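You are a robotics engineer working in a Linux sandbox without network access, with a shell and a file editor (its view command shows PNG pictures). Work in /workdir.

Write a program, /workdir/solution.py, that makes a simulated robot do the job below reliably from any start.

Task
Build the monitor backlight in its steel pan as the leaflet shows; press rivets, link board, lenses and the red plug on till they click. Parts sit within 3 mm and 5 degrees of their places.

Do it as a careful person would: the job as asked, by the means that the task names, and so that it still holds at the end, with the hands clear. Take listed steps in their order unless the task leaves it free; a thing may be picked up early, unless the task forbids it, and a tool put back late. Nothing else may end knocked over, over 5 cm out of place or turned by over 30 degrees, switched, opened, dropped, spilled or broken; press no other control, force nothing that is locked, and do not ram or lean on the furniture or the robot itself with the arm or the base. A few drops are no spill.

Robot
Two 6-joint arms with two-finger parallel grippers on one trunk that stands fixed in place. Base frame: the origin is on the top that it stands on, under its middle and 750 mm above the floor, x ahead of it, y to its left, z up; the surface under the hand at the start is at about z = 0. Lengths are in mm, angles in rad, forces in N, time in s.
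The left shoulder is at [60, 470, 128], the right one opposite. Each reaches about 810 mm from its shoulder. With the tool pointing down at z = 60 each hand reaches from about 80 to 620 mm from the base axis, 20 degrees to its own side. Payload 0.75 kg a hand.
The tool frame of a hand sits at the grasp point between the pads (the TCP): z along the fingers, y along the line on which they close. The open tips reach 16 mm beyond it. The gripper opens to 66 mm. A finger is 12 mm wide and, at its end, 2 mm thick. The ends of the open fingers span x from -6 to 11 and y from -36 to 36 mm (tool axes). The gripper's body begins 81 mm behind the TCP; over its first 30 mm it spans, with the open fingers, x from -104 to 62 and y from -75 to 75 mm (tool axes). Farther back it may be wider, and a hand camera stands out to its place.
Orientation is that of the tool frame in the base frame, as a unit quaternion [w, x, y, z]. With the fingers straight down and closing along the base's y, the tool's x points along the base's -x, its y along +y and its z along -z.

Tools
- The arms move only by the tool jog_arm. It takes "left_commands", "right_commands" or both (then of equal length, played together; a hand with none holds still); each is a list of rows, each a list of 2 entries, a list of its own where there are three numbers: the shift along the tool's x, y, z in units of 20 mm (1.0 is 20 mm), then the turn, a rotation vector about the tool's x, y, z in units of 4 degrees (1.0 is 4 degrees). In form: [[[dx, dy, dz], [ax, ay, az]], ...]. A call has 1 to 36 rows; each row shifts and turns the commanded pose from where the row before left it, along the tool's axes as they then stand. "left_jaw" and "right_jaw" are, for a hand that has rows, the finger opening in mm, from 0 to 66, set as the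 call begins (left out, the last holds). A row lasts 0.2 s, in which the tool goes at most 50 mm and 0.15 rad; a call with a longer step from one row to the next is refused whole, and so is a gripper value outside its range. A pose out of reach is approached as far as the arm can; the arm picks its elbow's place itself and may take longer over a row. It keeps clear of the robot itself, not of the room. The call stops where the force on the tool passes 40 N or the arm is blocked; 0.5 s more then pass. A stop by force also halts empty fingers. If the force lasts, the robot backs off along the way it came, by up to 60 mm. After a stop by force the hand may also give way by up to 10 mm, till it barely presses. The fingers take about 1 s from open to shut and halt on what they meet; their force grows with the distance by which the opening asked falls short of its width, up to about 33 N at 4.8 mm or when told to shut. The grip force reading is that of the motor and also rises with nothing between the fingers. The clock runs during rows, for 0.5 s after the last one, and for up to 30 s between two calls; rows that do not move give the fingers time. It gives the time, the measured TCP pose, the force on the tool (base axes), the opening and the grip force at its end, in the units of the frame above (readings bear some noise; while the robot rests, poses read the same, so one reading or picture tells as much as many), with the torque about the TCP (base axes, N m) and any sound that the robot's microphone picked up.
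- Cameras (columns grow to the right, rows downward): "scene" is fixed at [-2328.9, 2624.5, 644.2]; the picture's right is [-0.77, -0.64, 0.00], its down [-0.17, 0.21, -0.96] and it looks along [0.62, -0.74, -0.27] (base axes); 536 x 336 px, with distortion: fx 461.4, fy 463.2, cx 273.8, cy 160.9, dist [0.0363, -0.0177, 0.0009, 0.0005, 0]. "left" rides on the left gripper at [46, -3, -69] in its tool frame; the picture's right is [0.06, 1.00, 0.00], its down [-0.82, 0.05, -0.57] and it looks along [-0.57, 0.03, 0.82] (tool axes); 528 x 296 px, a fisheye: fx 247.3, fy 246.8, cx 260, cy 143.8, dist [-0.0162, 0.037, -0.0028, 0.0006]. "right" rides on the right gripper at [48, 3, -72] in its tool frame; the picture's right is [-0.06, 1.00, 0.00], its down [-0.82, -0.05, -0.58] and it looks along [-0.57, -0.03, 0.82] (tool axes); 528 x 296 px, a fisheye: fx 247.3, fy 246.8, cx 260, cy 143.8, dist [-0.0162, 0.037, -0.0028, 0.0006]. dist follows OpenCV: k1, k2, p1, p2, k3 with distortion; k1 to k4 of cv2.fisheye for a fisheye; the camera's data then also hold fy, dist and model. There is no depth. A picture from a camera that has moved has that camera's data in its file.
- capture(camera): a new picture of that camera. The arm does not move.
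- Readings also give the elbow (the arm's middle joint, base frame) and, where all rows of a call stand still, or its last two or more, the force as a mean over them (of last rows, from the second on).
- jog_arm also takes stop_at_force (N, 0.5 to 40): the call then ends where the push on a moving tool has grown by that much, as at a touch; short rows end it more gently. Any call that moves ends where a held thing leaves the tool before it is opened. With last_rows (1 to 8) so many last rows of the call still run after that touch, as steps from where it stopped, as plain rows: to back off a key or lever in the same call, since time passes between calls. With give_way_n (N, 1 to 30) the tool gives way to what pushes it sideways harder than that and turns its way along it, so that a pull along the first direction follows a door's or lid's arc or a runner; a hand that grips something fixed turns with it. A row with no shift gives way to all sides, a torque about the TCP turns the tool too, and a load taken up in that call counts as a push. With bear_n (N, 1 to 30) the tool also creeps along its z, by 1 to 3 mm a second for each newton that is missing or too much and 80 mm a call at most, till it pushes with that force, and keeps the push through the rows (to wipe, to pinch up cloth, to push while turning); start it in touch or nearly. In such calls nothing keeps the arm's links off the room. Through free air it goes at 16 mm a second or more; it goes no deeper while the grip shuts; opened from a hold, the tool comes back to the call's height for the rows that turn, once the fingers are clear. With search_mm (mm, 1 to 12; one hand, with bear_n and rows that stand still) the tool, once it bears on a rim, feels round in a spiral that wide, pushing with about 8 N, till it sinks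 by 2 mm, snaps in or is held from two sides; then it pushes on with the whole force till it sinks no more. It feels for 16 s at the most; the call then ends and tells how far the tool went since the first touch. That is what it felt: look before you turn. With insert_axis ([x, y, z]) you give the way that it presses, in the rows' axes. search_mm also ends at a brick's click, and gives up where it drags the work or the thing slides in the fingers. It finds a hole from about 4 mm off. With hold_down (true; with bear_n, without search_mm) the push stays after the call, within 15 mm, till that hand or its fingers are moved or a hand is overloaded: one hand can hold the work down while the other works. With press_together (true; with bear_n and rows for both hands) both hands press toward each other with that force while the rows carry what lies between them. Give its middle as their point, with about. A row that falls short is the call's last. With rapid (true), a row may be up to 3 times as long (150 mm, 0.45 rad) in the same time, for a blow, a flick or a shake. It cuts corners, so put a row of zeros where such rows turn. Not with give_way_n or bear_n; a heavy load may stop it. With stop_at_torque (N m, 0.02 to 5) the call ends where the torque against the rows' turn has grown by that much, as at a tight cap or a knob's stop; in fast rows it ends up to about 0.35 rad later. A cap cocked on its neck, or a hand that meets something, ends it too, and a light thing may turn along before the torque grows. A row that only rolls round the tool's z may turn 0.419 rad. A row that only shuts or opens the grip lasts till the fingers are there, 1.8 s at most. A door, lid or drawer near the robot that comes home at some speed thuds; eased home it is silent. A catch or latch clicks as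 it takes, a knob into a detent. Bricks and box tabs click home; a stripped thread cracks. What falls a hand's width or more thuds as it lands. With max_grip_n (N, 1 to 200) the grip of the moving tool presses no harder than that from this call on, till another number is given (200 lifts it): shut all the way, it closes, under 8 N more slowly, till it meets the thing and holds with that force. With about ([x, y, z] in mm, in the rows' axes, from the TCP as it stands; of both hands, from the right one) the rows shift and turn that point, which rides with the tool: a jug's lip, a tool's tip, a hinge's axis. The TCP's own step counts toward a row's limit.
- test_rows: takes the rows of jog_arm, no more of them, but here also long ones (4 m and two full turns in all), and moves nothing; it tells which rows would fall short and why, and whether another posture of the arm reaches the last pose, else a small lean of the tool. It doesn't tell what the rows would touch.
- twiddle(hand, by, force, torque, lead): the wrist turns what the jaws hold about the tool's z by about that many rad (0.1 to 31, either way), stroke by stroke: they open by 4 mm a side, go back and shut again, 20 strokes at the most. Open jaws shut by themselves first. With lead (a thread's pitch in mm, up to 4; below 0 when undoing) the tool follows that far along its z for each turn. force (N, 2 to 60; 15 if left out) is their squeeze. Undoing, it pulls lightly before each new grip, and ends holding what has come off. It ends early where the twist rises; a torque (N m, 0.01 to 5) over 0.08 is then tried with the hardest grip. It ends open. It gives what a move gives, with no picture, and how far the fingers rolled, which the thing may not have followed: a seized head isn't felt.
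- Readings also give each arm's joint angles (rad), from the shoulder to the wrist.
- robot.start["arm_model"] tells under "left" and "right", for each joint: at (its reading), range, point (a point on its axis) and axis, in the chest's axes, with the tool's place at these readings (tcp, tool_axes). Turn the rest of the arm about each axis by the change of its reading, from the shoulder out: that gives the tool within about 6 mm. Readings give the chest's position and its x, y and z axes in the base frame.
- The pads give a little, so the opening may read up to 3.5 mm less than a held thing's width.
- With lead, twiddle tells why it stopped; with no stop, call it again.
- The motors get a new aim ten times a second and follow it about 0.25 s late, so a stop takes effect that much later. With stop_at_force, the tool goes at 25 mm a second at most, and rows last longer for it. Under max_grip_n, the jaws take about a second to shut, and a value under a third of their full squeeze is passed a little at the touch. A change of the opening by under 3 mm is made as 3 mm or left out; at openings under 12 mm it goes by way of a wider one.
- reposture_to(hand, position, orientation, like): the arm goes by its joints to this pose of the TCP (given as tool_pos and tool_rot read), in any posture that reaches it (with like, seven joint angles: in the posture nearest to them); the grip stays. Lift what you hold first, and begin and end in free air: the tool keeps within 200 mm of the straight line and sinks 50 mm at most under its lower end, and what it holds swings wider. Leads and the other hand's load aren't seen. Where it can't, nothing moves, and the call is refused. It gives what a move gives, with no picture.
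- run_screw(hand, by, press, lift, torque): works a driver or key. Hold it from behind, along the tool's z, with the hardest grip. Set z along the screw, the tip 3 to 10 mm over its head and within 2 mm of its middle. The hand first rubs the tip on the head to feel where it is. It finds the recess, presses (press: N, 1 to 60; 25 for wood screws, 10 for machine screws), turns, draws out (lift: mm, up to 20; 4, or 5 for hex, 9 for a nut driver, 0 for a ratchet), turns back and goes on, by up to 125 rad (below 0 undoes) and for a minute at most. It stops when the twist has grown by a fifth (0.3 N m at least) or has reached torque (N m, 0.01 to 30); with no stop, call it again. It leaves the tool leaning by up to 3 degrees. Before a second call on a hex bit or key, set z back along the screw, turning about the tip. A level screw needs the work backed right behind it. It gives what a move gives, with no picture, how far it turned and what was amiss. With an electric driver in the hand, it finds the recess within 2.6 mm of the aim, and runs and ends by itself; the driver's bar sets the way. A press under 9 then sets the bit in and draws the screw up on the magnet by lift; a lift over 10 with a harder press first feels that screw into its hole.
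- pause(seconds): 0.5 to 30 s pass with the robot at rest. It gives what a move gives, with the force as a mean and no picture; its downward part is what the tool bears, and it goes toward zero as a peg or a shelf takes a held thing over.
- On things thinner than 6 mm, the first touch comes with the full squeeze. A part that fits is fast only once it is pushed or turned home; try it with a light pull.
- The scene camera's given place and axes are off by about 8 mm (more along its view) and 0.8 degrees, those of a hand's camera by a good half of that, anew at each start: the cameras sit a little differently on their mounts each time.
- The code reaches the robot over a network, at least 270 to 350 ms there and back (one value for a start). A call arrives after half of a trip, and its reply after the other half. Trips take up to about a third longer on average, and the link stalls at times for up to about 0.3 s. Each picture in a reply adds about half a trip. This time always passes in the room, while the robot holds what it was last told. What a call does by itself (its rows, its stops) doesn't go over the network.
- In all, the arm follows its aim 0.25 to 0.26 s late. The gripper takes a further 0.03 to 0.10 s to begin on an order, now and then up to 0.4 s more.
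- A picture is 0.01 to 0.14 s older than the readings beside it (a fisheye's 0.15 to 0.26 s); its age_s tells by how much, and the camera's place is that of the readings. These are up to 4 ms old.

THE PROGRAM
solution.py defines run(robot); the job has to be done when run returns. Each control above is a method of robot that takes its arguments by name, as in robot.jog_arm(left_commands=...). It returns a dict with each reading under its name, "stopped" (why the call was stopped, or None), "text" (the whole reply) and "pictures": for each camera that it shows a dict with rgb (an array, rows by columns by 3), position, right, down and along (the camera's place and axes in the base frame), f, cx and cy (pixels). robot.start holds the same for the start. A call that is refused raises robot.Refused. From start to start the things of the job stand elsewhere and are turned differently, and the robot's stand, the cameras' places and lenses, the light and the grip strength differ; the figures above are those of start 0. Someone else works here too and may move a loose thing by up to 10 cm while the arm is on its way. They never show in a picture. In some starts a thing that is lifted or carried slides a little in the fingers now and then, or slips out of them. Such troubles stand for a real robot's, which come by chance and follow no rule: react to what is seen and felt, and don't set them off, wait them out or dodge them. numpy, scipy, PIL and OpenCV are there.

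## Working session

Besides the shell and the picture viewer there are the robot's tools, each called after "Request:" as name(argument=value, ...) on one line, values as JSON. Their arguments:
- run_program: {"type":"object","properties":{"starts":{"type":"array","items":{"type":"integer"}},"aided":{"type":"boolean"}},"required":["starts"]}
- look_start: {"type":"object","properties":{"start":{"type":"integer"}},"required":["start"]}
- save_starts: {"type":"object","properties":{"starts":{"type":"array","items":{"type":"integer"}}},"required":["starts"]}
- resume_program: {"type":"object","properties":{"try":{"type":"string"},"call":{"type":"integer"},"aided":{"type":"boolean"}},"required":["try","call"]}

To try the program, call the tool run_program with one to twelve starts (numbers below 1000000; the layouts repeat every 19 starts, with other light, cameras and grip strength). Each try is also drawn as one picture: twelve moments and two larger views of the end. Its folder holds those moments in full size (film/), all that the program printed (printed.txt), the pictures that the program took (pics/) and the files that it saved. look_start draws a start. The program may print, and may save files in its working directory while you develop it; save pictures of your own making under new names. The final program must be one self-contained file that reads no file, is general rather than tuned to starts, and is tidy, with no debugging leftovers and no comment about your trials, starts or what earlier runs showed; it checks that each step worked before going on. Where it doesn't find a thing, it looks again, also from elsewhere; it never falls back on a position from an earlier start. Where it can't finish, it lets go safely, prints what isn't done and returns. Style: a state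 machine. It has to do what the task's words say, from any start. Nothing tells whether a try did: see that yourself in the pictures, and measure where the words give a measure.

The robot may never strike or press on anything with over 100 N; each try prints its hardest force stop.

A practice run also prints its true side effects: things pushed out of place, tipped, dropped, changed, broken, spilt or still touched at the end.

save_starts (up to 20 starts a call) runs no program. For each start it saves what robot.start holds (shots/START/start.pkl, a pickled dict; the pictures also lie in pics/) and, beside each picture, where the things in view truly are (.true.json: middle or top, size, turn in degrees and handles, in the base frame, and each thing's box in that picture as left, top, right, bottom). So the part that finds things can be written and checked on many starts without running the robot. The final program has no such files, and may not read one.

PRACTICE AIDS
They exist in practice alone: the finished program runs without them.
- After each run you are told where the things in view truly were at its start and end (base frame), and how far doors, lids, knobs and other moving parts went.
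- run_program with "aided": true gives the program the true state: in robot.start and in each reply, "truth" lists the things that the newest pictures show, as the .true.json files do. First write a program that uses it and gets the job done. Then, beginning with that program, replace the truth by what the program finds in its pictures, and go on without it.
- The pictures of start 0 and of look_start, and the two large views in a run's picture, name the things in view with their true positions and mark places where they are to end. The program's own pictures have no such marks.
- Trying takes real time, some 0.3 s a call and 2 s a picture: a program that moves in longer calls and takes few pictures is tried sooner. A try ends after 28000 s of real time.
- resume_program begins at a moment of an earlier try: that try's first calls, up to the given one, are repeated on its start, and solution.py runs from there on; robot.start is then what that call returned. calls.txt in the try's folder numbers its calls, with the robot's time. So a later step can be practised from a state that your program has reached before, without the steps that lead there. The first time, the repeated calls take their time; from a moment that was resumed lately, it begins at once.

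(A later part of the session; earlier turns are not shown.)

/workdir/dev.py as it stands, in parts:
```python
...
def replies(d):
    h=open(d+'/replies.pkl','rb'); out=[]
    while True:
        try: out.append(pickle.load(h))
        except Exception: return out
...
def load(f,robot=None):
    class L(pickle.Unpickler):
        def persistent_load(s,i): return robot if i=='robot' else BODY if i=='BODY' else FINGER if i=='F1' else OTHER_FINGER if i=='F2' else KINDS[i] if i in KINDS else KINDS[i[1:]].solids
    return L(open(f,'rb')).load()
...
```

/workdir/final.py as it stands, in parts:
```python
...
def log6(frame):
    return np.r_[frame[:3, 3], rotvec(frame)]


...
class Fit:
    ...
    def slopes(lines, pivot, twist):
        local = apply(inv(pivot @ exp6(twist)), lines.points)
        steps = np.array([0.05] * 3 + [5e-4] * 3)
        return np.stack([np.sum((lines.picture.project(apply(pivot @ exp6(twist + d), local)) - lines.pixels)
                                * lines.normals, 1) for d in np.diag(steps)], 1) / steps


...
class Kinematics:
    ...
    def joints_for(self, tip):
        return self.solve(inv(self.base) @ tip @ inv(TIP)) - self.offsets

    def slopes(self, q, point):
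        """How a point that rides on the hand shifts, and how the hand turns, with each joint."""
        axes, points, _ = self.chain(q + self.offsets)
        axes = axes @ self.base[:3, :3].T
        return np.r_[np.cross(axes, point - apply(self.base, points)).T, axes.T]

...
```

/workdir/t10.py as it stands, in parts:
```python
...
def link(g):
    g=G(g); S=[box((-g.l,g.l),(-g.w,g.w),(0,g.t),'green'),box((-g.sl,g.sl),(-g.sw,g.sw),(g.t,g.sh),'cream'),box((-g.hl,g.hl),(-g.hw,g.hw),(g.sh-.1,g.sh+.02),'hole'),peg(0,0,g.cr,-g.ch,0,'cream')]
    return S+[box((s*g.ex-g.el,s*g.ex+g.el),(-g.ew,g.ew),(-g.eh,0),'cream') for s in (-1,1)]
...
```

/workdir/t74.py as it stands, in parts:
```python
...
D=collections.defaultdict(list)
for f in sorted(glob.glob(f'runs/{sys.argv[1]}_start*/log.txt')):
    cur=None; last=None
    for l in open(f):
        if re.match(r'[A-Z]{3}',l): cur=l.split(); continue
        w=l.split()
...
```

```bash
cd /workdir && cat > lg.sh <<'EOF'
# lg.sh run start from to : condensed log
awk -v a="$3" -v b="$4" '$0~a{f=1} b!=""&&$0~b{f=0} f' runs/$1_start$2/log.txt | grep -v "^CHOOSE\|    lower \|cord end\|    load (\|    tilt 0\|trial.*False\|seen .* -[0-9.]* \[" | sed -e 's/  */ /g; s/\[ /[/g; s/ \]/]/g; s/ cpu [0-9.]*//; s/ t=[0-9.]*//; s/ False$//' | awk '/^[A-Z][A-Z]/{printf "\n%s",$0;next}{printf " |%s",$0}' | cut -c1-${W:-420}; echo
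EOF
W=300 bash lg.sh 030 90 "INSPECT plug" "INSPECT light" ; W=300 bash lg.sh 030 90 "INSPECT plug n=[5-9][0-9][0-9]" "n=7[0-9][0-9]" | head -20; W=400 bash lg.sh 030 76 "GRASP light" "n=2[0-9][0-9]"
```

```text
INSPECT plug n=46 | seen plug [-5.52 58.36 16.21] 2.09 [-0.77 0.64 0.] | belief [-5.5 58.4 16.2] tilt 90 truth [-0.5 -0.4 -0.2] 90
GRASP plug n=52 | plan left False 8.02 [0, 0] 30.8 [117.95 145. 12.5] | confirm 0.94 102 1.22 [0.08 -0.21 -0.22] | at [-0.37 0.11 0.1] | grip 16.8 17.8
LAY plug n=61 | laid [-0.25 -0.31 0.45]
INSPECT plug n=71 | seen plug [112.14 146.54 17.01] 2.51 [-0.99 0.15 0.06] | belief [112.1 146.5 17.] tilt 87 truth [-0.1 -0.5 -0.] 87
INSPECT plug n=501 | seen plug [112.02 146.38 16.7] 2.45 [-0.99 0.15 0.05] | belief [112. 146.4 16.7] tilt 87 truth [-0. -0.4 0.3] 88
GRASP plug n=509 | plan left False 9.58 [19, 0] 32.5 [80. 145.05 12.5] | confirm 0.99 115 2.19 [-0.12 0.16 0.01] | at [-0.21 -0.45 0.13] | grip 18.2 19.5
LAY plug n=518 | laid [0.31 -0.31 1.07]
INSPECT plug n=528 | seen plug [78.32 148.9 15.77] 2.77 [0.03 0.96 -0.27] | seen plug [78.21 148.99 15.76] 2.77 [0.02 0.97 -0.25] | belief [78.3 148.9 15.8] tilt 106 truth [-0.3 0.1 -0.8] 105
GRASP plug n=534 | plan left False 8.08 [14, 30] 26.8 [80. 145.05 12.5] | confirm 0.96 71 2.08 [0.09 0. -0.05] | at [-0.54 0.76 -0.56] | grip 16.8 17.8
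LAY plug n=543 | laid [0.46 0.66 0.94]
INSPECT plug n=553 | seen plug [82.11 149.52 15.15] 2.45 [-0.07 0.98 -0.16] | belief [82.1 149.5 15.2] tilt 99 truth [-0.1 0.5 -0.2] 101
GRASP plug n=559 | plan left False 8.45 [1, 10] 30.8 [80. 145.05 12.5] | confirm 0.8 100 2.03 [0.02 0.08 -0.02] | at [0.19 -1.11 -0.28] | grip 16.8 17.8
LAY plug n=568 | laid [-0.43 0.38 1.34]
INSPECT plug n=578 | seen plug [80.01 149.44 15.11] 2.52 [-0.04 0.98 -0.19] | belief [80. 149.4 15.1] tilt 101 truth [-0. 0.6 -0.1] 102
GRASP plug n=584 | plan left False 8.41 [-11, 0] 30.8 [80. 145.05 12.5] | confirm 0.92 104 1.61 [-0.18 -0.07 -0.13] | at [-0.31 -0.8 0.65] | grip 17.0 17.8
LAY plug n=593 | laid [0.85 0.13 0.66]
INSPECT plug n=603 | seen plug [80.98 149.27 15.12] 2.54 [-0.03 0.98 -0.19] | belief [81. 149.3 15.1] tilt 101 truth [0. 0.7 -0.1] 103
GRASP plug n=609 | plan left False 8.4 [-11, 0] 30.8 [80. 145.05 12.5] | confirm 0.94 104 1.67 [-0.09 -0.05 -0.16] | at [0.36 -0.49 0.05] | grip 16.8 17.8
LAY plug n=618 | laid [-1.03 -0.59 0.32]
INSPECT plug n=628 | seen plug [78.8 149.37 15.24] 2.73 [-0.05 0.98 -0.2] | seen plug [78.81 149.36 15.24] 2.72 [-0.05 0.98 -0.2] | belief [78.8 149.4 15.2] tilt 101 truth [0.2 -0.4 -0.2] 102
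GRASP plug n=634 | plan left False 8.27 [-1, 10] 26.8 [80. 145.05 12.5] | confirm 0.83 103 1.86 [0.02 0. -0.03] | at [-0.03 0.04 0.04] | grip 17.0 17.8
LAY plug n=643 | laid [0.6 0.52 0.84]
INSPECT plug n=653 | seen plug [80.44 149.98 15.03] 2.54 [-0.05 0.99 -0.16] | seen plug [80.46 149.98 15.01] 2.53 [-0.05 0.99 -0.16] | belief [80.4 150. 15.] tilt 99 truth [-0.4 0. -0.] 101
GRASP plug n=659 | plan left False 8.46 [1, 10] 30.8 [80. 145.05 12.5] | confirm 0.85 103 2.01 [-0.03 -0.05 -0.05] | at [0.25 0.43 0.51] | grip 16.8 17.8
LAY plug n=668 | laid [0.25 1.04 1.07]
INSPECT plug n=678 | seen plug [80.48 150.43 14.89] 2.55 [-0.02 0.98 -0.17] | belief [80.5 150.4 14.9] tilt 100 truth [-0.5 0.6 0.1] 101
GRASP plug n=684 | plan left False 8.35 [-10, 0] 30.8 [80. 145.05 12.5] | confirm 0.86 104 1.58 [-0.12 -0.11 -0.19] | at [1. 0.1 -0.17] | grip 16.8 17.8
LAY plug n=693 | laid [0.3 0.43 0.78]
INSPECT plug n=703 | seen plug [79.44 149.94 14.89] 2.54 [-0.05 0.98 -0.19] | belief [79.4 149.9 14.9] tilt 101 truth [-0.4 0.1 0.1] 101
GRASP plug n=709 | plan left False 8.38 [-1, 10] 30.8 [80. 145.05 12.5] | confirm 0.79 103 1.83 [0.01 0.04 -0.04] | at [-0.32 0.35 0.28] | grip 16.8 17.8
LAY plug n=718 | laid [0.32 0.22 0.97]
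INSPECT plug n=728 | seen plug [80.91 148.73 14.17] 2.4 [-0.15 0.99 -0.09] | belief [80.9 148.7 14.2] tilt 95 truth [0.1 0.3 -0.2] 93
GRASP plug n=734 | plan left False 8.19 [-5, 0] 30.8 [80. 145.05 12.5] | confirm 0.78 102 1.54 [0.09 -0.07 -0.18] | at [0.11 -0.1 0.17] | grip 16.8 17.8
LAY plug n=744 | laid [-0.86 -0.08 0.83]
INSPECT plug n=754 | seen plug [79.12 149.41 15.27] 2.55 [-0.05 0.98 -0.18] | belief [79.1 149.4 15.3] tilt 100 truth [-0.1 -0.4 -0.3] 102
GRASP plug n=760 | plan left False 8.46 [0, 10] 30.8 [80. 145.05 12.5] | confirm 0.75 103 1.94 [-0. 0.03 -0.1] | at [-0.21 -1.08 -0.06] | grip 16.8 17.8
LAY plug n=770 | laid [0.58 -0.22 1.06]
INSPECT plug n=780 | seen plug [80.23 149.61 15.07] 2.56 [-0.03 0.98 -0.21] | belief [80.2 149.6 15.1] tilt 102 truth [-0.2 0.4 -0.1] 102
GRASP plug n=786 | plan left False 8.13 [-2, 10] 30.8 [80. 145.05 12.5] | confirm 0.83 103 1.92 [-0.01 0.11 -0.05] | at [0.34 -1.13 -0.47] | grip 16.8 17.8
LAY plug n=795 | laid [-0.05 0.13 1.03]
INSPECT plug n=805 | seen plug [79.29 150.26 14.95] 2.55 [-0.01 0.98 -0.19] | belief [79.3 150.3 14.9] tilt 101 truth [-0.3 0.7 0.1] 101
GRASP plug n=811 | plan left False 8.37 [-11, 0] 30.8 [80. 145.05 12.5] | confirm 0.94 103 1.67 [-0.05 -0.18 -0.23] | at [-0.09 -0.33 0.] | grip 17.0 17.8
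LAY plug n=820 | laid [0.04 -0.49 0.59]
INSPECT plug n=830 | seen plug [80.42 149.14 15.25] 2.71 [-0.06 0.98 -0.2] | seen plug [80.44 149.16 15.23] 2.71 [-0.06 0.98 -0.2] | belief [80.4 149.2 15.2] tilt 102 truth [-0.4 -0.2 -0.2] 102
GRASP plug n=836 | plan left False 8.1 [-12, 0] 30.8 [80. 145.05 12.5] | confirm 0.86 104 1.58 [0.04 -0.21 -0.21] | at [-0.06 -0.54 -0.46] | grip 17.0 17.8
LAY plug n=845 | laid [-0.1 0.41 1.38]
INSPECT plug n=855 | seen plug [81.4 148.42 14.3] 2.34 [-0.08 0.99 -0.09] | seen plug [92.53 151.76 17.53] 0.06 [0.82 0.27 0.5] | belief [81.4 148.4 14.3] tilt 95 truth [-0.4 -0.4 -0.3] 96
GRASP plug n=861 | plan left False 8.46 [-5, 0] 30.8 [80. 145.05 12.5] | confirm 0.84 103 1.49 [-0.03 -0.09 -0.13] | at [0.8 -0.49 0.63] | grip 16.8 17.8
LAY plug n=870 | laid [0.1 0.09 0.92]
INSPECT plug n=880 | seen plug [80.23 149.36 15.13] 2.56 [-0.03 0.98 -0.21] | belief [80.2 149.4 15.1] tilt 102 truth [-0.2 0.6 -0.1] 102
GRASP plug n=886 | plan left False 8.41 [-12, 0] 30.8 [80. 145.05 12.5] | confirm 0.8 104 1.71 [0.05 0. -0.17] | at [0.44 -0.43 -0.12] | grip 16.8 17.8
LAY plug n=895 | laid [-0.96 -0.64 0.82]
INSPECT plug n=905 | seen plug [81.21 149.08 15.26] 2.54 [-0.02 0.98 -0.22] | belief [81.2 149.1 15.3] tilt 103 truth [-0.2 -0.1 -0.3] 103
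GRASP plug n=911 | plan left False 8.42 [-13, 0] 30.8 [80. 145.05 12.5] | confirm 0.89 104 1.69 [-0. 0.01 -0.15] | at [-0. 0.11 -0.05] | grip 17.0 17.8
LAY plug n=920 | laid [0.05 -0.13 0.95]
INSPECT plug n=930 | seen plug [79.87 149.62 15.09] 2.69 [-0.06 0.98 -0.18] | seen plug [79.81 149.62 15.1] 2.7 [-0.06 0.98 -0.18] | belief [79.8 149.6 15.1] tilt 100 truth [0.2 0.4 -0.1] 102
GRASP plug n=936 | plan left False 8.12 [-10, 0] 30.8 [80. 145.05 12.5] | confirm 0.82 103 1.68 [0.01 -0.21 -0.22] | at [-0.65 -0.91 -0.19] | grip 16.8 17.8
LAY plug n=945 | laid [0.24 -0.03 0.89]
INSPECT plug n=955 | seen plug [80.4 149.62 15.07] 2.49 [-0.07 0.98 -0.16] | belief [80.4 149.6 15.1] tilt 99 truth [-0.4 0.4 -0.1] 101
GRASP plug n=961 | plan left False 8.46 [1, 10] 30.8 [80. 145.05 12.5] | confirm 0.84 102 1.96 [0.01 0.06 -0.05] | at [-0.45 -0.21 -0.72] | grip 17.0 17.8
LAY plug n=970 | laid [-0.38 0.32 1.59]
INSPECT plug n=980 | seen plug [80.65 148.57 13.87] 2.42 [-0.09 0.99 -0.07] | seen plug [90.27 151.62 17.53] 0.01 [0.51 0.7 0.5] | belief [80.6 148.6 13.9] tilt 94 truth [-0.6 0.4 0.1] 95
GRASP plug n=986 | plan left False 8.43 [-14, -10] 30.8 [80. 145.05 12.5] | confirm 0.94 102 1.62 [-0.06 -0.12 -0.24] | at [-0.12 -0.2 -0.47] | grip 16.8 17.8
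LAY plug n=995 | laid [0.74 -0.01 1.12]
INSPECT plug n=1005 | seen plug [82.41 147.58 14.3] 2.44 [-0.11 0.99 -0.1] | seen plug [91.2 152.09 16.64] 0.04 [0.82 0.27 -0.5] | belief [82.4 147.6 14.3] tilt 96 truth [-0.4 0.4 -0.3] 97
GRASP plug n=1011 | plan left False 8.34 [-6, 0] 30.8 [80. 145.05 12.5] | confirm 0.86 102 1.52 [-0.15 0.05 -0.15] | at [0.43 -0.44 -0.42] | grip 17.0 17.8
LAY plug n=1020 | laid [0.01 0.19 0.87]
INSPECT plug n=1030 | seen plug [82.49 149.95 15.13] 2.73 [-0.02 0.98 -0.19] | seen plug [82.55 149.92 15.14] 2.74 [-0.01 0.98 -0.2] | belief [82.6 149.9 15.1] tilt 101 truth [-0.6 0.1 -0.1] 101
GRASP plug n=1036 | plan left False 8.09 [-11, 0] 30.8 [80. 145.05 12.5] | confirm 0.83 104 1.66 [0.02 -0.12 -0.17] | at [0.26 -0.73 0.25] | grip 17.0 17.8
LAY plug n=1046 | laid [-0.43 -0.23 0.6]
INSPECT plug n=1056 | seen plug [81.35 148.11 14.44] 2.36 [-0.09 0.99 -0.09] | seen plug [81.35 148.1 14.45] 2.35 [-0.09 0.99 -0.09] | belief [81.3 148.1 14.4] tilt 95 truth [-0.3 -0.1 -0.4] 97
GRASP plug n=1062 | plan left False 8.46 [5, 10] 30.8 [80. 145.05 12.5] | confirm 0.83 102 1.88 [0. -0. -0.08] | at [-0.85 0.09 -0.31] | grip 17.0 17.8
LAY plug n=1071 | laid [0.06 -0.42 1.16]
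INSPECT plug n=1081 | seen plug [80.03 149.43 15.07] 2.56 [-0.04 0.98 -0.21] | belief [80. 149.4 15.1] tilt 102 truth [-0. 0.6 -0.1] 102
GRASP plug n=1087 | plan left False 8.41 [-12, 0] 30.8 [80. 145.05 12.5] | confirm 0.84 105 1.68 [-0.07 0.01 -0.12] | at [0.16 -0.38 -0.72] | grip 17.0 17.8
LAY plug n=1096 | laid [0.68 0.2 1.19]
GIVE_UP plug n=1106
FINISH plug n=1106 |Not done: plug.


INSPECT plug n=501 | seen plug [112.02 146.38 16.7] 2.45 [-0.99 0.15 0.05] | belief [112. 146.4 16.7] tilt 87 truth [-0. -0.4 0.3] 88
GRASP plug n=509 | plan left False 9.58 [19, 0] 32.5 [80. 145.05 12.5] | confirm 0.99 115 2.19 [-0.12 0.16 0.01] | at [-0.21 -0.45 0.13] | grip 18.2 19.5
LAY plug n=518 | laid [0.31 -0.31 1.07]
INSPECT plug n=528 | seen plug [78.32 148.9 15.77] 2.77 [0.03 0.96 -0.27] | seen plug [78.21 148.99 15.76] 2.77 [0.02 0.97 -0.25] | belief [78.3 148.9 15.8] tilt 106 truth [-0.3 0.1 -0.8] 105
GRASP plug n=534 | plan left False 8.08 [14, 30] 26.8 [80. 145.05 12.5] | confirm 0.96 71 2.08 [0.09 0. -0.05] | at [-0.54 0.76 -0.56] | grip 16.8 17.8
LAY plug n=543 | laid [0.46 0.66 0.94]
INSPECT plug n=553 | seen plug [82.11 149.52 15.15] 2.45 [-0.07 0.98 -0.16] | belief [82.1 149.5 15.2] tilt 99 truth [-0.1 0.5 -0.2] 101
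GRASP plug n=559 | plan left False 8.45 [1, 10] 30.8 [80. 145.05 12.5] | confirm 0.8 100 2.03 [0.02 0.08 -0.02] | at [0.19 -1.11 -0.28] | grip 16.8 17.8
LAY plug n=568 | laid [-0.43 0.38 1.34]
INSPECT plug n=578 | seen plug [80.01 149.44 15.11] 2.52 [-0.04 0.98 -0.19] | belief [80. 149.4 15.1] tilt 101 truth [-0. 0.6 -0.1] 102
GRASP plug n=584 | plan left False 8.41 [-11, 0] 30.8 [80. 145.05 12.5] | confirm 0.92 104 1.61 [-0.18 -0.07 -0.13] | at [-0.31 -0.8 0.65] | grip 17.0 17.8
LAY plug n=593 | laid [0.85 0.13 0.66]
INSPECT plug n=603 | seen plug [80.98 149.27 15.12] 2.54 [-0.03 0.98 -0.19] | belief [81. 149.3 15.1] tilt 101 truth [0. 0.7 -0.1] 103
GRASP plug n=609 | plan left False 8.4 [-11, 0] 30.8 [80. 145.05 12.5] | confirm 0.94 104 1.67 [-0.09 -0.05 -0.16] | at [0.36 -0.49 0.05] | grip 16.8 17.8
LAY plug n=618 | laid [-1.03 -0.59 0.32]
INSPECT plug n=628 | seen plug [78.8 149.37 15.24] 2.73 [-0.05 0.98 -0.2] | seen plug [78.81 149.36 15.24] 2.72 [-0.05 0.98 -0.2] | belief [78.8 149.4 15.2] tilt 101 truth [0.2 -0.4 -0.2] 102
GRASP plug n=634 | plan left False 8.27 [-1, 10] 26.8 [80. 145.05 12.5] | confirm 0.83 103 1.86 [0.02 0. -0.03] | at [-0.03 0.04 0.04] | grip 17.0 17.8
LAY plug n=643 | laid [0.6 0.52 0.84]
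INSPECT plug n=653 | seen plug [80.44 149.98 15.03] 2.54 [-0.05 0.99 -0.16] | seen plug [80.46 149.98 15.01] 2.53 [-0.05 0.99 -0.16] | belief [80.4 150. 15.] tilt 99 truth [-0.4 0. -0.] 101

GRASP light bar n=50 | plan left True 0.39 [-10, -10] 31.4 [34. 0. 15.] | confirm 0.91 279 0.62 [-0.16 -0.16 0.06] | at [-1.2 -0.49 0.1] | grip 16.6 18.4
ALIGN light bar n=59 | held 0 0.82 [0.68 0.05 0.1 -0.08 -0.19 -0.12] | belief [33.9 2.5 28.5] tilt 0 truth [0.1 0.5 -0.5] 1
FIT light bar n=65 | tap [0. 0.] [0.21 -2.2 4.14] | tap [0. 0.] [0.64 -2.75 4.34] | tap [0. 0.] [0.59 -1.25 3.95] | tap [0. 0.2] [1.99 -2.59 4.24] | tap [0. 0.2] [1.05 -1.41 3.96] | tap [0. 0.2] [0.73 -2.66 3.85] | tap [0. 0.2] [0. -0.56 3.07]
PUSH light bar n=93
CHECK light bar n=96 | belief [34.1 -0.1 19.3] tilt 0 truth [-0.1 0.1 -0.3] 0
INSPECT light bar n=96 | seen light bar [34.08 -0.11 19.29] 0.19 [0. -0. 1.] | belief [34.1 -0.1 19.3] tilt 0 truth [-0.1 0.1 -0.3] 0
SURVEY n=100 | seen light bar [34.08 -0.11 19.29] 0.19 [0. -0. 1.] | parts ligh(0,185) link(-82,-280) plug(53,140) lens(96,34) lens(33,-232) lens(140,-154) lens(103,-326) lens(17,-326) lens(166,-310) rive(-20,-250) rive(50,-141)
INSPECT light bar n=140 | seen light bar [0.11 184.87 19.36] 1.86 [-0. 0.01 1.] | belief [0.1 184.9 19.4] tilt 0 truth [-0.1 0.1 -0.4] 0
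GRASP light bar n=144 | plan left True 0.4 [-10, -10] 31.4 [34.08 -0.1 15.04] | confirm 0.91 277 0.64 [-0.07 0.14 0.1] | at [-0.08 -0.18 -1.09] | grip 16.6 18.4
ALIGN light bar n=154 | held 0 0.79 [0.81 0.61 0.12 -0.14 -0.02 0.19] | belief [34.5 1.2 30.5] tilt 0 truth [-1.5 -0.2 -1.5] 1
FIT light bar n=160 | tap [0. 0.] [1.72 -2.52 7.49] | tap [0. 0.] [2.92 -1.82 7.59] | tap [0. 0.] [1.66 -2.64 7.39] | tap [0. 0.] [1.74 -1.69 7.19] | tap [0. 0.] [1.37 -2.71 7.38] | tap [0. 0.] [1.9 -3.08 7.58] | tap [0. 0.] [2.11 -1.84 7.2]
ALIGN light bar n=188 | held 0 0.79 [-0.43 -0.32 0.12 -0.19 1.17 -0.21] | belief [34.9 -2.1 34.5] tilt 1 truth [0.1 0.1 -0.5] 1
FIT light bar n=194 | tap [0. 0.] [0.2 -1.96 7.34] | tap [0. 0.] [2.06 -3.78 7.53] | tap [0. 0.] [2.34 -2.37 7.54] | tap [0. 0.] [2.28 -2.66 7.43] | tap [0. 0.] [2.07 -3.49 7.53] | tap [0. 0.] [1.86 -3.12 7.52] | tap [0. 0.] [2.64 -2.77 7.64]
GRASP light bar n=307 | plan left True 0.64 [10, 10] 31.4 [34.32 -0.25 15.12] | confirm 0.82 242 0.66 [-0.32 0.02 -0.23] | at [0.05 -0.05 -1.64] | grip 16.6 18.4
ALIGN light bar n=316 | held 0 0.66 [0.91 0.21 0.85 -0.21 -2.85 0.1] | belief [35.4 -1.9 30.7] tilt 2 truth [0.6 0.9 -1.7] 3
FIT light bar n=322 | tap [0. 0.] [1.28 -3.58 7.92] | tap [0. 0.] [2.27 -1.63 8.06] | tap [0. 0.] [1.84 -3.18 7.98] | tap [0. 0.] [2.21 -3.78 7.78] | tap [0. 0.] [1.91 -3.46 7.77] | tap [0. 0.] [1.73 -3.49 7.98] | tap [0. 0.] [2.2 -4.06 7.77]
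ALIGN light bar n=350 | held 0 0.67 [-0.46 0.19 0.28 -0.13 -1.51 -0.08] | belief [34. -1.6 33.] tilt 1 truth [-0. 0.6 -1.] 2
FIT light bar n=355 | tap [0. 0.] [1.46 -2.41 7.37] | tap [0. 0.] [1.97 -3.19 7.16] | tap [0. 0.] [1.89 -2.58 7.26] | tap [0. 0.] [1.95 -2.69 7.26] | tap [0. 0.] [1.31 -3.31 6.91] | tap [0. 0.] [1.8 -3.03 6.53] | tap [0. 0.] [1.81 -3.04 6.83]
ALIGN light bar n=386 | held 0 0.71 [-0.98 0.07 0.91 0.14 -2.84 0.] | belief [32.5 1.1 25.1] tilt 3 truth [0.5 -1.1 0.9] 3
FIT light bar n=391 | tap [0. 0.] [1.88 -2.25 5.78] | tap [0. 0.] [2.28 -2.63 5.63] | tap [0. 0.] [1.98 -3.15 5.45] | tap [0. 0.] [1.94 -3.29 5.58] | tap [0. 0.] [2.17 -3.43 5.63] | tap [0. 0.] [1.5 -3.01 5.52] | tap [0. 0.] [1.68 -3.3 5.62]
ALIGN light bar n=419 | held 0 0.65 [0.32 -0.01 0.11 -0.19 -3.09 -0.07] | belief [34.3 -1.8 33.7] tilt 3 truth [0.7 0.8 -0.7] 3
FIT light bar n=424 | tap [0. 0.] [1.73 -2.38 6.3] | tap [0. 0.] [2.2 -3.12 5.73] | tap [0. 0.] [1.87 -3.33 5.73] | tap [0. 0.] [1.53 -2.15 5.66] | tap [0. 0.] [1.54 -2.94 5.55] | tap [0. 0.] [1.35 -2.67 5.5] | tap [0. 0.] [2.14 -3.19 5.48]
ALIGN light bar n=454 | belief [34.3 -1.8 33.7] tilt 3 truth [2.7 -2.2 -9.7] 5
LAY light bar n=454 | [call 455] stopped in row 23 (left hand): the held thing left the tool; the commanded pose is now the measured one {'stopped in row 23 (left hand)': 'the held thing left the tool; the commanded pose is now the measured one'} |Lay was interrupted: stopped in row 23 (left hand): the held thing left the tool; the commanded pose is now the measured one
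RECOVER light bar n=455
INSPECT light bar n=456 | belief [-0.6 115. 26.] tilt 4 truth [28.6 -71. -6.] 178
SURVEY n=460 | seen light bar [43.86 -0.29 20.34] 0.2 [0. -0.03 1.] | parts link(-82,-280) plug(53,140) lens(96,34) lens(33,-232) lens(140,-154) lens(103,-326) lens(17,-326) lens(166,-310) rive(-20,-250) rive(50,-141)
SURVEY n=500 | seen light bar [42.61 7.88 19.91] 0.14 [-0.12 0. 0.99] | parts link(-82,-280) plug(53,140) lens(96,34) lens(33,-232) lens(140,-154) lens(103,-326) lens(17,-326) lens(166,-310) rive(-20,-250) rive(50,-141)
SURVEY n=540 | seen light bar [43.18 0.12 22.76] 0.15 [0. 0. 1.] | parts link(-82,-280) plug(53,140) lens(96,34) lens(33,-232) lens(140,-154) lens(103,-326) lens(17,-326) lens(166,-310) rive(-20,-250) rive(50,-141)
SURVEY n=580 | seen light bar [44.84 -2.21 20.16] 0.1 [-0.12 0. 0.99] | seen light bar [34.4 -0.77 19.61] 0.01 [0.04 -0.04 1.] | parts link(-82,-280) plug(53,140) lens(96,34) lens(33,-232) lens(140,-154) lens(103,-326) lens(17,-326) lens(166,-310) rive(-20,-250) rive(50,-141)
GIVE_UP light bar n=620
FINISH light bar n=620 |Not done: light bar, light bar, rivet, rivet, link board, lens, lens, lens, lens, lens, lens, plug.
```

```bash
cd /workdir && awk '/GRASP light bar n=50/{f=1} /PUSH/{f=0} f' runs/030_start76/log.txt | grep "lower\|trial" | sed 's/  */ /g' | cut -c1-110; python3 - <<'EOF'
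from dev import *
R=[e for e in replies('runs/030_start76') if 64<e[0]<80]
job,_=load('runs/030_start76/ck65_FIT.pkl'); arm=job.arm; tip=job.move.target@inv(arm.hold); q0=arm.joints_for(tip); print(q0)
for n,name,k,r in R:
    arm.link.readings.update(r); print(n,name,len(k.get('left_commands',[])),log6(arm.tip@inv(tip))[3:]/DEG,(arm.tip-tip)[:3,3],((arm.joints-q0)*1000).round(1),r['left_wrist_force'])
print((arm.slopes(q0,tip[:3,3])[:3]/1000))
EOF
```

```text
 lower [0 0 0 0 0 0] 6 [ 1.76 0.65 -0.59] [ 4.2 11.6 8.2 2.2 2.2 4.6]
 lower [0 0 0 0 0 0] 6 [-1.2 -0.49 0.3 ] [ 4.54 11.38 8.34 2.11 2.19 4.48]
 lower [0 0 0 1 0 0] 6 [-0.15 1.8 -2.53] [ 4.41 11.42 8.29 2.07 2.19 4.59]
 lower [0 0 0 0 0 0] 6 [ 0.21 -2.2 5.64] [ 4.57 11.42 8.35 2.02 2.18 4.61]
 trial [ 0.31 -2.4 4.14] False
 lower [0 0 0 0 0 0] 6 [ 0.64 -2.75 5.84] [ 4.54 11.42 8.33 2.02 2.17 4.69]
 trial [ 0.74 -2.8 4.34] False
 lower [0 0 0 0 0 0] 6 [ 0.59 -1.25 5.45] [ 4.52 11.42 8.33 2. 2.19 4.75]
 trial [ 0.61 -1.12 3.75] False
 lower [0 0 0 0 0 0] 6 [ 1.99 -2.79 5.74] [ 4.55 11.44 8.3 1.98 2.21 4.84]
 trial [ 1.99 -2.69 4.24] False
 lower [0 0 0 0 0 0] 6 [ 1.05 -1.61 5.46] [ 4.57 11.43 8.32 1.99 2.2 4.88]
 trial [ 0.93 -1.29 3.86] False
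 lower [0 0 0 0 0 0] 6 [ 0.73 -2.86 5.35] [ 4.57 11.44 8.3 1.97 2.23 4.9 ]
 trial [ 0.85 -2.78 3.84] False
 lower [0 0 0 0 0 0] 6 [ 0. -0.76 4.57] [ 4.56 11.43 8.3 1.94 2.23 4.92]
 trial [-0.08 -0.32 -0.63] False
[ 0.88  0.81  0.99  0.11  1.21 -0.69]Traceback (most recent call last):
  File "<stdin>", line 5, in <module>
KeyError: 'left_wrist_force'
```

```bash
cd /workdir && python3 - <<'EOF'
from dev import *
R=[e for e in replies('runs/030_start76') if 60<e[0]<82 and e[1]!='capture']
job,_=load('runs/030_start76/ck65_FIT.pkl'); arm=job.arm; tip=job.move.target@inv(arm.hold); q0=arm.joints_for(tip); print(q0)
for n,name,k,r in R:
    arm.link.readings.update(r); print(n,name[:3],len(k.get('left_commands',[])),(log6(arm.tip@inv(tip))[3:]/DEG).round(1),(arm.tip-tip)[:3,3].round(1),((arm.joints-q0)*1000).round(0),r['left_wrist_force'])
J=arm.slopes(q0,tip[:3,3])[:3]; print(J/1000); print((J/STIFFNESS)@J.T)
EOF
```

```text
[ 0.88  0.81  0.99  0.11  1.21 -0.69]
61 jog 2 [-0.4 -0.2  0.8] [ 3.7  3.1 18.2] [ -9. -26. -12.  -0.  29.   8.] [7.1, -8.7, -0.6]
62 rep 0 [-0.4 -0.2  0.9] [ 3.9  3.3 18.4] [ -9. -27. -11.  -0.  29.  11.] [5.6, -6.6, -1.3]
63 jog 2 [-0.3 -0.5  1. ] [ 5.6  3.7 18.2] [-10. -25. -15.  -7.  29.  12.] [2.1, -2.8, -0.5]
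64 jog 5 [-0.   0.3  0.2] [-0.2  2.6  9.2] [ -4. -17.  -0.   4.  20.   0.] [-3.7, 4.2, 0.1]
66 jog 2 [-0.2 -0.5  1. ] [ 4.6  2.3 16.6] [ -7. -19. -20.  -7.  30.  15.] [1.0, 0.1, -3.7]
67 rep 0 [-0.3 -0.5  1.1] [ 5.4  2.  18.1] [ -7. -19. -25.  -8.  33.  18.] [-1.1, 0.8, -2.6]
68 jog 11 [-0.7 -0.5  0.2] [ 0.2 -2.2  4.1] [  2. -10.   6.  -0. -12.   4.] [2.5, -2.2, 8.3]
69 jog 1 [-0.7 -0.5  0.2] [ 0.3 -2.4  4.1] [  2.  -9.   5.  -0. -11.   4.] [2.1, -2.2, 8.2]
70 jog 3 [ 0.1 -0.4  0.8] [ 5.7  2.  16.7] [ -7. -11. -37.  -9.  43.  13.] [0.2, -0.7, -3.0]
71 rep 0 [-0.1 -0.4  0.8] [ 6.3  2.3 17.4] [ -9. -13. -35.  -7.  41.  11.] [-0.3, -1.1, -3.2]
72 jog 11 [-0.4 -0.3  0.1] [ 0.6 -2.7  4.3] [  2.  -2. -11.   0.   3.   5.] [2.1, -1.2, 6.2]
73 jog 1 [-0.3 -0.3  0.1] [ 0.7 -2.8  4.3] [  3.   1. -16.  -2.   7.   7.] [-3.4, 4.4, 7.5]
74 jog 3 [-0.  -0.5  0.7] [ 5.   2.2 17. ] [ -7. -16. -28.  -9.  37.  12.] [0.5, -0.8, -2.6]
75 rep 0 [-0.2 -0.7  0.6] [ 6.2  1.5 19.9] [ -7. -16. -37.  -9.  43.  11.] [-0.3, 1.3, -3.3]
76 jog 11 [-0.4 -0.1  0.2] [ 0.6 -1.2  4. ] [-0. -5. -3.  3.  1.  3.] [1.7, 1.6, 6.7]
77 jog 1 [-0.3 -0.2  0.2] [ 0.6 -1.1  3.8] [ 0. -5. -3.  0.  0.  4.] [3.3, -3.9, 10.4]
78 jog 3 [-0.1 -0.4  0.5] [ 4.9  1.9 16.6] [ -7. -15. -29.  -7.  37.   8.] [-0.1, 0.0, -4.0]
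79 rep 0 [-0.1 -0.6  0.7] [ 5.8  2.3 17.3] [ -8. -16. -29.  -9.  36.  11.] [0.2, -0.8, -3.3]
80 jog 11 [-0.6 -0.5  0.2] [ 2.  -2.6  4.2] [ 0. -2. -9. -0. -2.  3.] [0.6, -0.8, 6.5]
81 jog 1 [-0.6 -0.5  0.2] [ 2.  -2.7  4.2] [  0.  -2. -10.  -0.  -2.   3.] [-0.7, 0.6, 8.7]
[[-0.46 -0.07 -0.18 -0.15 -0.14 -0.  ]
 [-0.35  0.09  0.22 -0.13  0.16  0.  ]
 [-0.   -0.58 -0.32  0.02 -0.02  0.  ]]
[[ 3.44  1.9   0.39]
 [ 1.9   2.42 -0.6 ]
 [ 0.39 -0.6   1.73]]
```

```bash
cd /workdir && cat > t36.py <<'EOF'
"""t36.py RUN kind WIDTH : one line per ALIGN..PUSH"""
import re,glob,sys
kind=sys.argv[2]
for f in sorted(glob.glob(f'runs/{sys.argv[1]}_start*/log.txt')):
    s=f.split('start')[1].split('/')[0]; cur=None; out=''; 
    for l in open(f):
        l=re.sub(r'\[ +','[',re.sub(r' +',' ',l.strip()))
        if re.match(r'[A-Z]{3}',l):
            cur=l.split()
            if out and cur[0] not in('FIT','PUSH','CHECK','PRESS'): print(out[:int(sys.argv[3])]); out=''
            elif out and cur[0] in('PUSH','PRESS'): out+=' '+cur[0][:2]
            continue
        if not cur or cur[1]!=kind: continue
        num=lambda t:[float(v) for v in t.split()]
        br=re.findall(r'\[([^\]]*)\]',l)
        if l.startswith('plan'): lean=l.split()[1][0]+br[0].replace(' ','')
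        if cur[0]=='ALIGN':
            if not out: out=f'{s} {cur[-2][2:]} {lean}'
            if l.startswith('held'): h=num(br[0]); out+=' h%s %.1f,%.1f,%.0f'%(l.split()[1],h[0],h[2],h[4])
            if l.startswith('belief') and len(br)>1: out+=' T%.1f,%.1f,%.1f/'%tuple(num(br[1]))+l.split()[l.split().index('tilt')+1]+'/'+l.split()[-3]
        if l.startswith('bearer') and kind=='rivet': out+=' off%.1f'%num(br[1])[0]
        if l.startswith('slide'): out+='~'
        if l.startswith('tap'): out+=' |%.1f,%.1f,%.1f'%tuple(num(br[-1]))
        if l.startswith(('push','trial','poke')): out+=' >%.1f%s'%(num(br[0])[2],'!' if 'True' in l else '')
EOF
python3 t36.py 030 rivet 200; python3 t36.py 030 lens 200; python3 t36.py 030 link 200
```

```text
86 250 r42,-50 h0 -0.5,0.5,-5 off-0.1 T1.0,-0.7,-0.5/6/2 |-0.8,0.8,3.0 PU off-0.2 >0.2!
86 279 r41,-50 h0 -0.1,0.1,-3 off0.1 T-0.7,0.8,0.1/4/1 |0.8,-0.3,3.3 PU off0.2 >0.1!
89 151 r42,-50 h0 0.5,0.8,-1 off-0.5 T0.1,0.2,0.3/1/1 |0.4,0.4,2.7 PU off0.3 >-0.1!
89 222 l-53,40 h3 -2.4,2.9,-4 off-0.3 T0.2,-0.4,3.2/3/2 |-0.2,-0.2,2.1 PU off-0.4 >-3.0 PR >1.8 >0.3!
90 152 r42,-50 h0 -0.3,0.4,-6 off-0.4 T0.2,-0.3,-0.7/7/1 |0.1,0.3,2.9 PU off-0.3 >1.7 >1.4 PR >2.0 >0.6!
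90 221 r42,-50 h0 0.3,0.0,-5 off-0.4 T0.7,-0.5,-0.1/5/1 |-0.3,0.3,2.7 PU off-0.1 >0.3!
86 364 l-18,-20 h5 -0.5,0.3,-12 T-1.0,0.4,0.6/12/2 |0.2,-0.8,1.4 PU >0.0 >-0.8!
86 394 r-21,-20 h0 0.3,0.2,2 T-0.7,0.5,-0.4/1/1 |0.8,1.9,3.3 >2.6 PU >2.1 >1.8
86 427 l4,0 h3 -1.0,2.6,-2 T-0.4,0.6,1.7/2/7 |-0.4,-0.2,1.1 PU >-0.9 PR >2.0 >0.7!
86 468 r-22,-20 h0 -0.9,-1.1,-5 T0.2,0.7,-0.8/5/2 |-0.7,0.6,2.4 PU >1.6 >0.7!
86 497 r-13,-10 h0 0.1,0.0,3 T-0.7,-0.3,-0.9/2/3 |0.3,0.4,1.4 PU >0.1!
86 525 r-16,-10 h3 -0.8,2.8,-1 T-0.7,-0.3,1.8/1/7 |0.9,1.9,0.8 PU >-1.4 PR >2.2 >0.8!
86 565 r-19,-20 h0 0.2,0.6,6 T0.7,0.6,-0.5/6/1 |1.6,-0.1,3.5 >3.0 |0.3,0.6,1.9 PU >0.6!
89 299 r-31,-30 h0 -0.0,-0.3,-5 T0.2,0.8,-0.4/5/3 |-0.1,0.4,2.1 PU >-0.2!
89 327 r-17,-20 h0 -0.3,0.0,-0 T-0.1,0.2,0.5/0/6 |-0.3,-0.6,1.5 PU >0.1 >-0.1 PR >1.8 >0.1!
89 373 r-20,-20 h0 0.5,-0.3,-6 T-0.3,0.7,-0.6/6/1 |-0.5,0.6,2.1 PU >0.9 >-0.5!
89 404 r-9,-10 h0 -1.3,-1.0,-0 T-0.2,-0.4,-0.5/1/5 |-0.3,0.1,1.3 PU >0.9 >0.8 PR >1.5 >-0.2!
89 453 r-11,-10 h0 -0.0,0.1,2 T-0.6,-0.2,0.0/2/1 |0.2,-0.4,1.4 PU >0.1!
89 488 l-11,-10 h6 -0.7,0.8,22 T-1.5,1.5,-0.5/22/3 |0.9,-0.1,2.8 >1.2 PU >1.1 >1.0 PR >1.7 >0.4!
90 279 r-32,-30 h0 -0.6,-0.3,2 T-1.4,0.3,-1.1/2/2 |1.0,1.5,3.1 >3.2 |1.3,1.3,3.1 >3.2 |-0.6,0.2,1.4 PU >1.2 >0.8!
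90 318 r-22,-20 h0 -0.0,0.3,4 T-0.1,-0.1,-0.3/4/2 |-0.8,-0.6,0.6 PU >-0.1!
90 346 r-20,-20 h7 -1.4,0.3,-22 T-0.2,0.2,0.4/23/2 |-0.3,0.9,3.8 >3.9 |1.6,-1.6,2.9 >3.1 |-0.3,1.1,3.6 >0.3 PU >0.2 >-0.9!
90 384 r-11,-10 h0 0.5,0.7,8 T0.4,0.1,-0.1/8/2 |1.0,1.5,3.5 >3.0 |0.6,1.5,2.5 PU >2.6 >2.5
90 400 r-11,-10 h0 -0.7,-0.2,3 T-0.6,0.2,0.0/3/1 |-0.8,1.0,1.7 PU >0.9 >0.5!
90 431 l-9,-10 h0 0.0,-0.5,-3 T-1.6,0.4,-2.3/3/2 |-0.2,0.4,2.3 PU >0.8!
90 488 r-47,40 h3 -1.8,2.3,-9 T0.3,0.2,1.5/8/3 |0.2,-0.2,-0.0 PU >-1.4!
86 332 r27,-40 h0 0.1,0.5,-1 T-0.6,-0.6,-0.9/1/2 |0.2,0.1,1.1 PU >0.8 >-0.1!
89 272 r30,30 h0 -0.9,0.8,-1 T0.5,0.1,-0.4/0/0 |0.4,0.7,3.5 >-1.1! PU
90 251 r13,-40 h0 0.6,0.3,-5 T-0.6,-0.8,0.3/5/6 |-0.4,0.9,1.3 PU >1.1 >0.3!
```

```bash
cd /workdir; wc -l src/*
```

```text
      0 src/__pycache__
    102 src/a_math.py
    382 src/b_vision.py
    102 src/c_shapes.py
     95 src/d_arm.py
    178 src/e_move.py
    104 src/f_cell.py
    181 src/g_parts.py
    200 src/h_plan.py
      6 src/head.txt
    285 src/i_find.py
    217 src/j_work.py
    362 src/k_job.py
   2214 total
```

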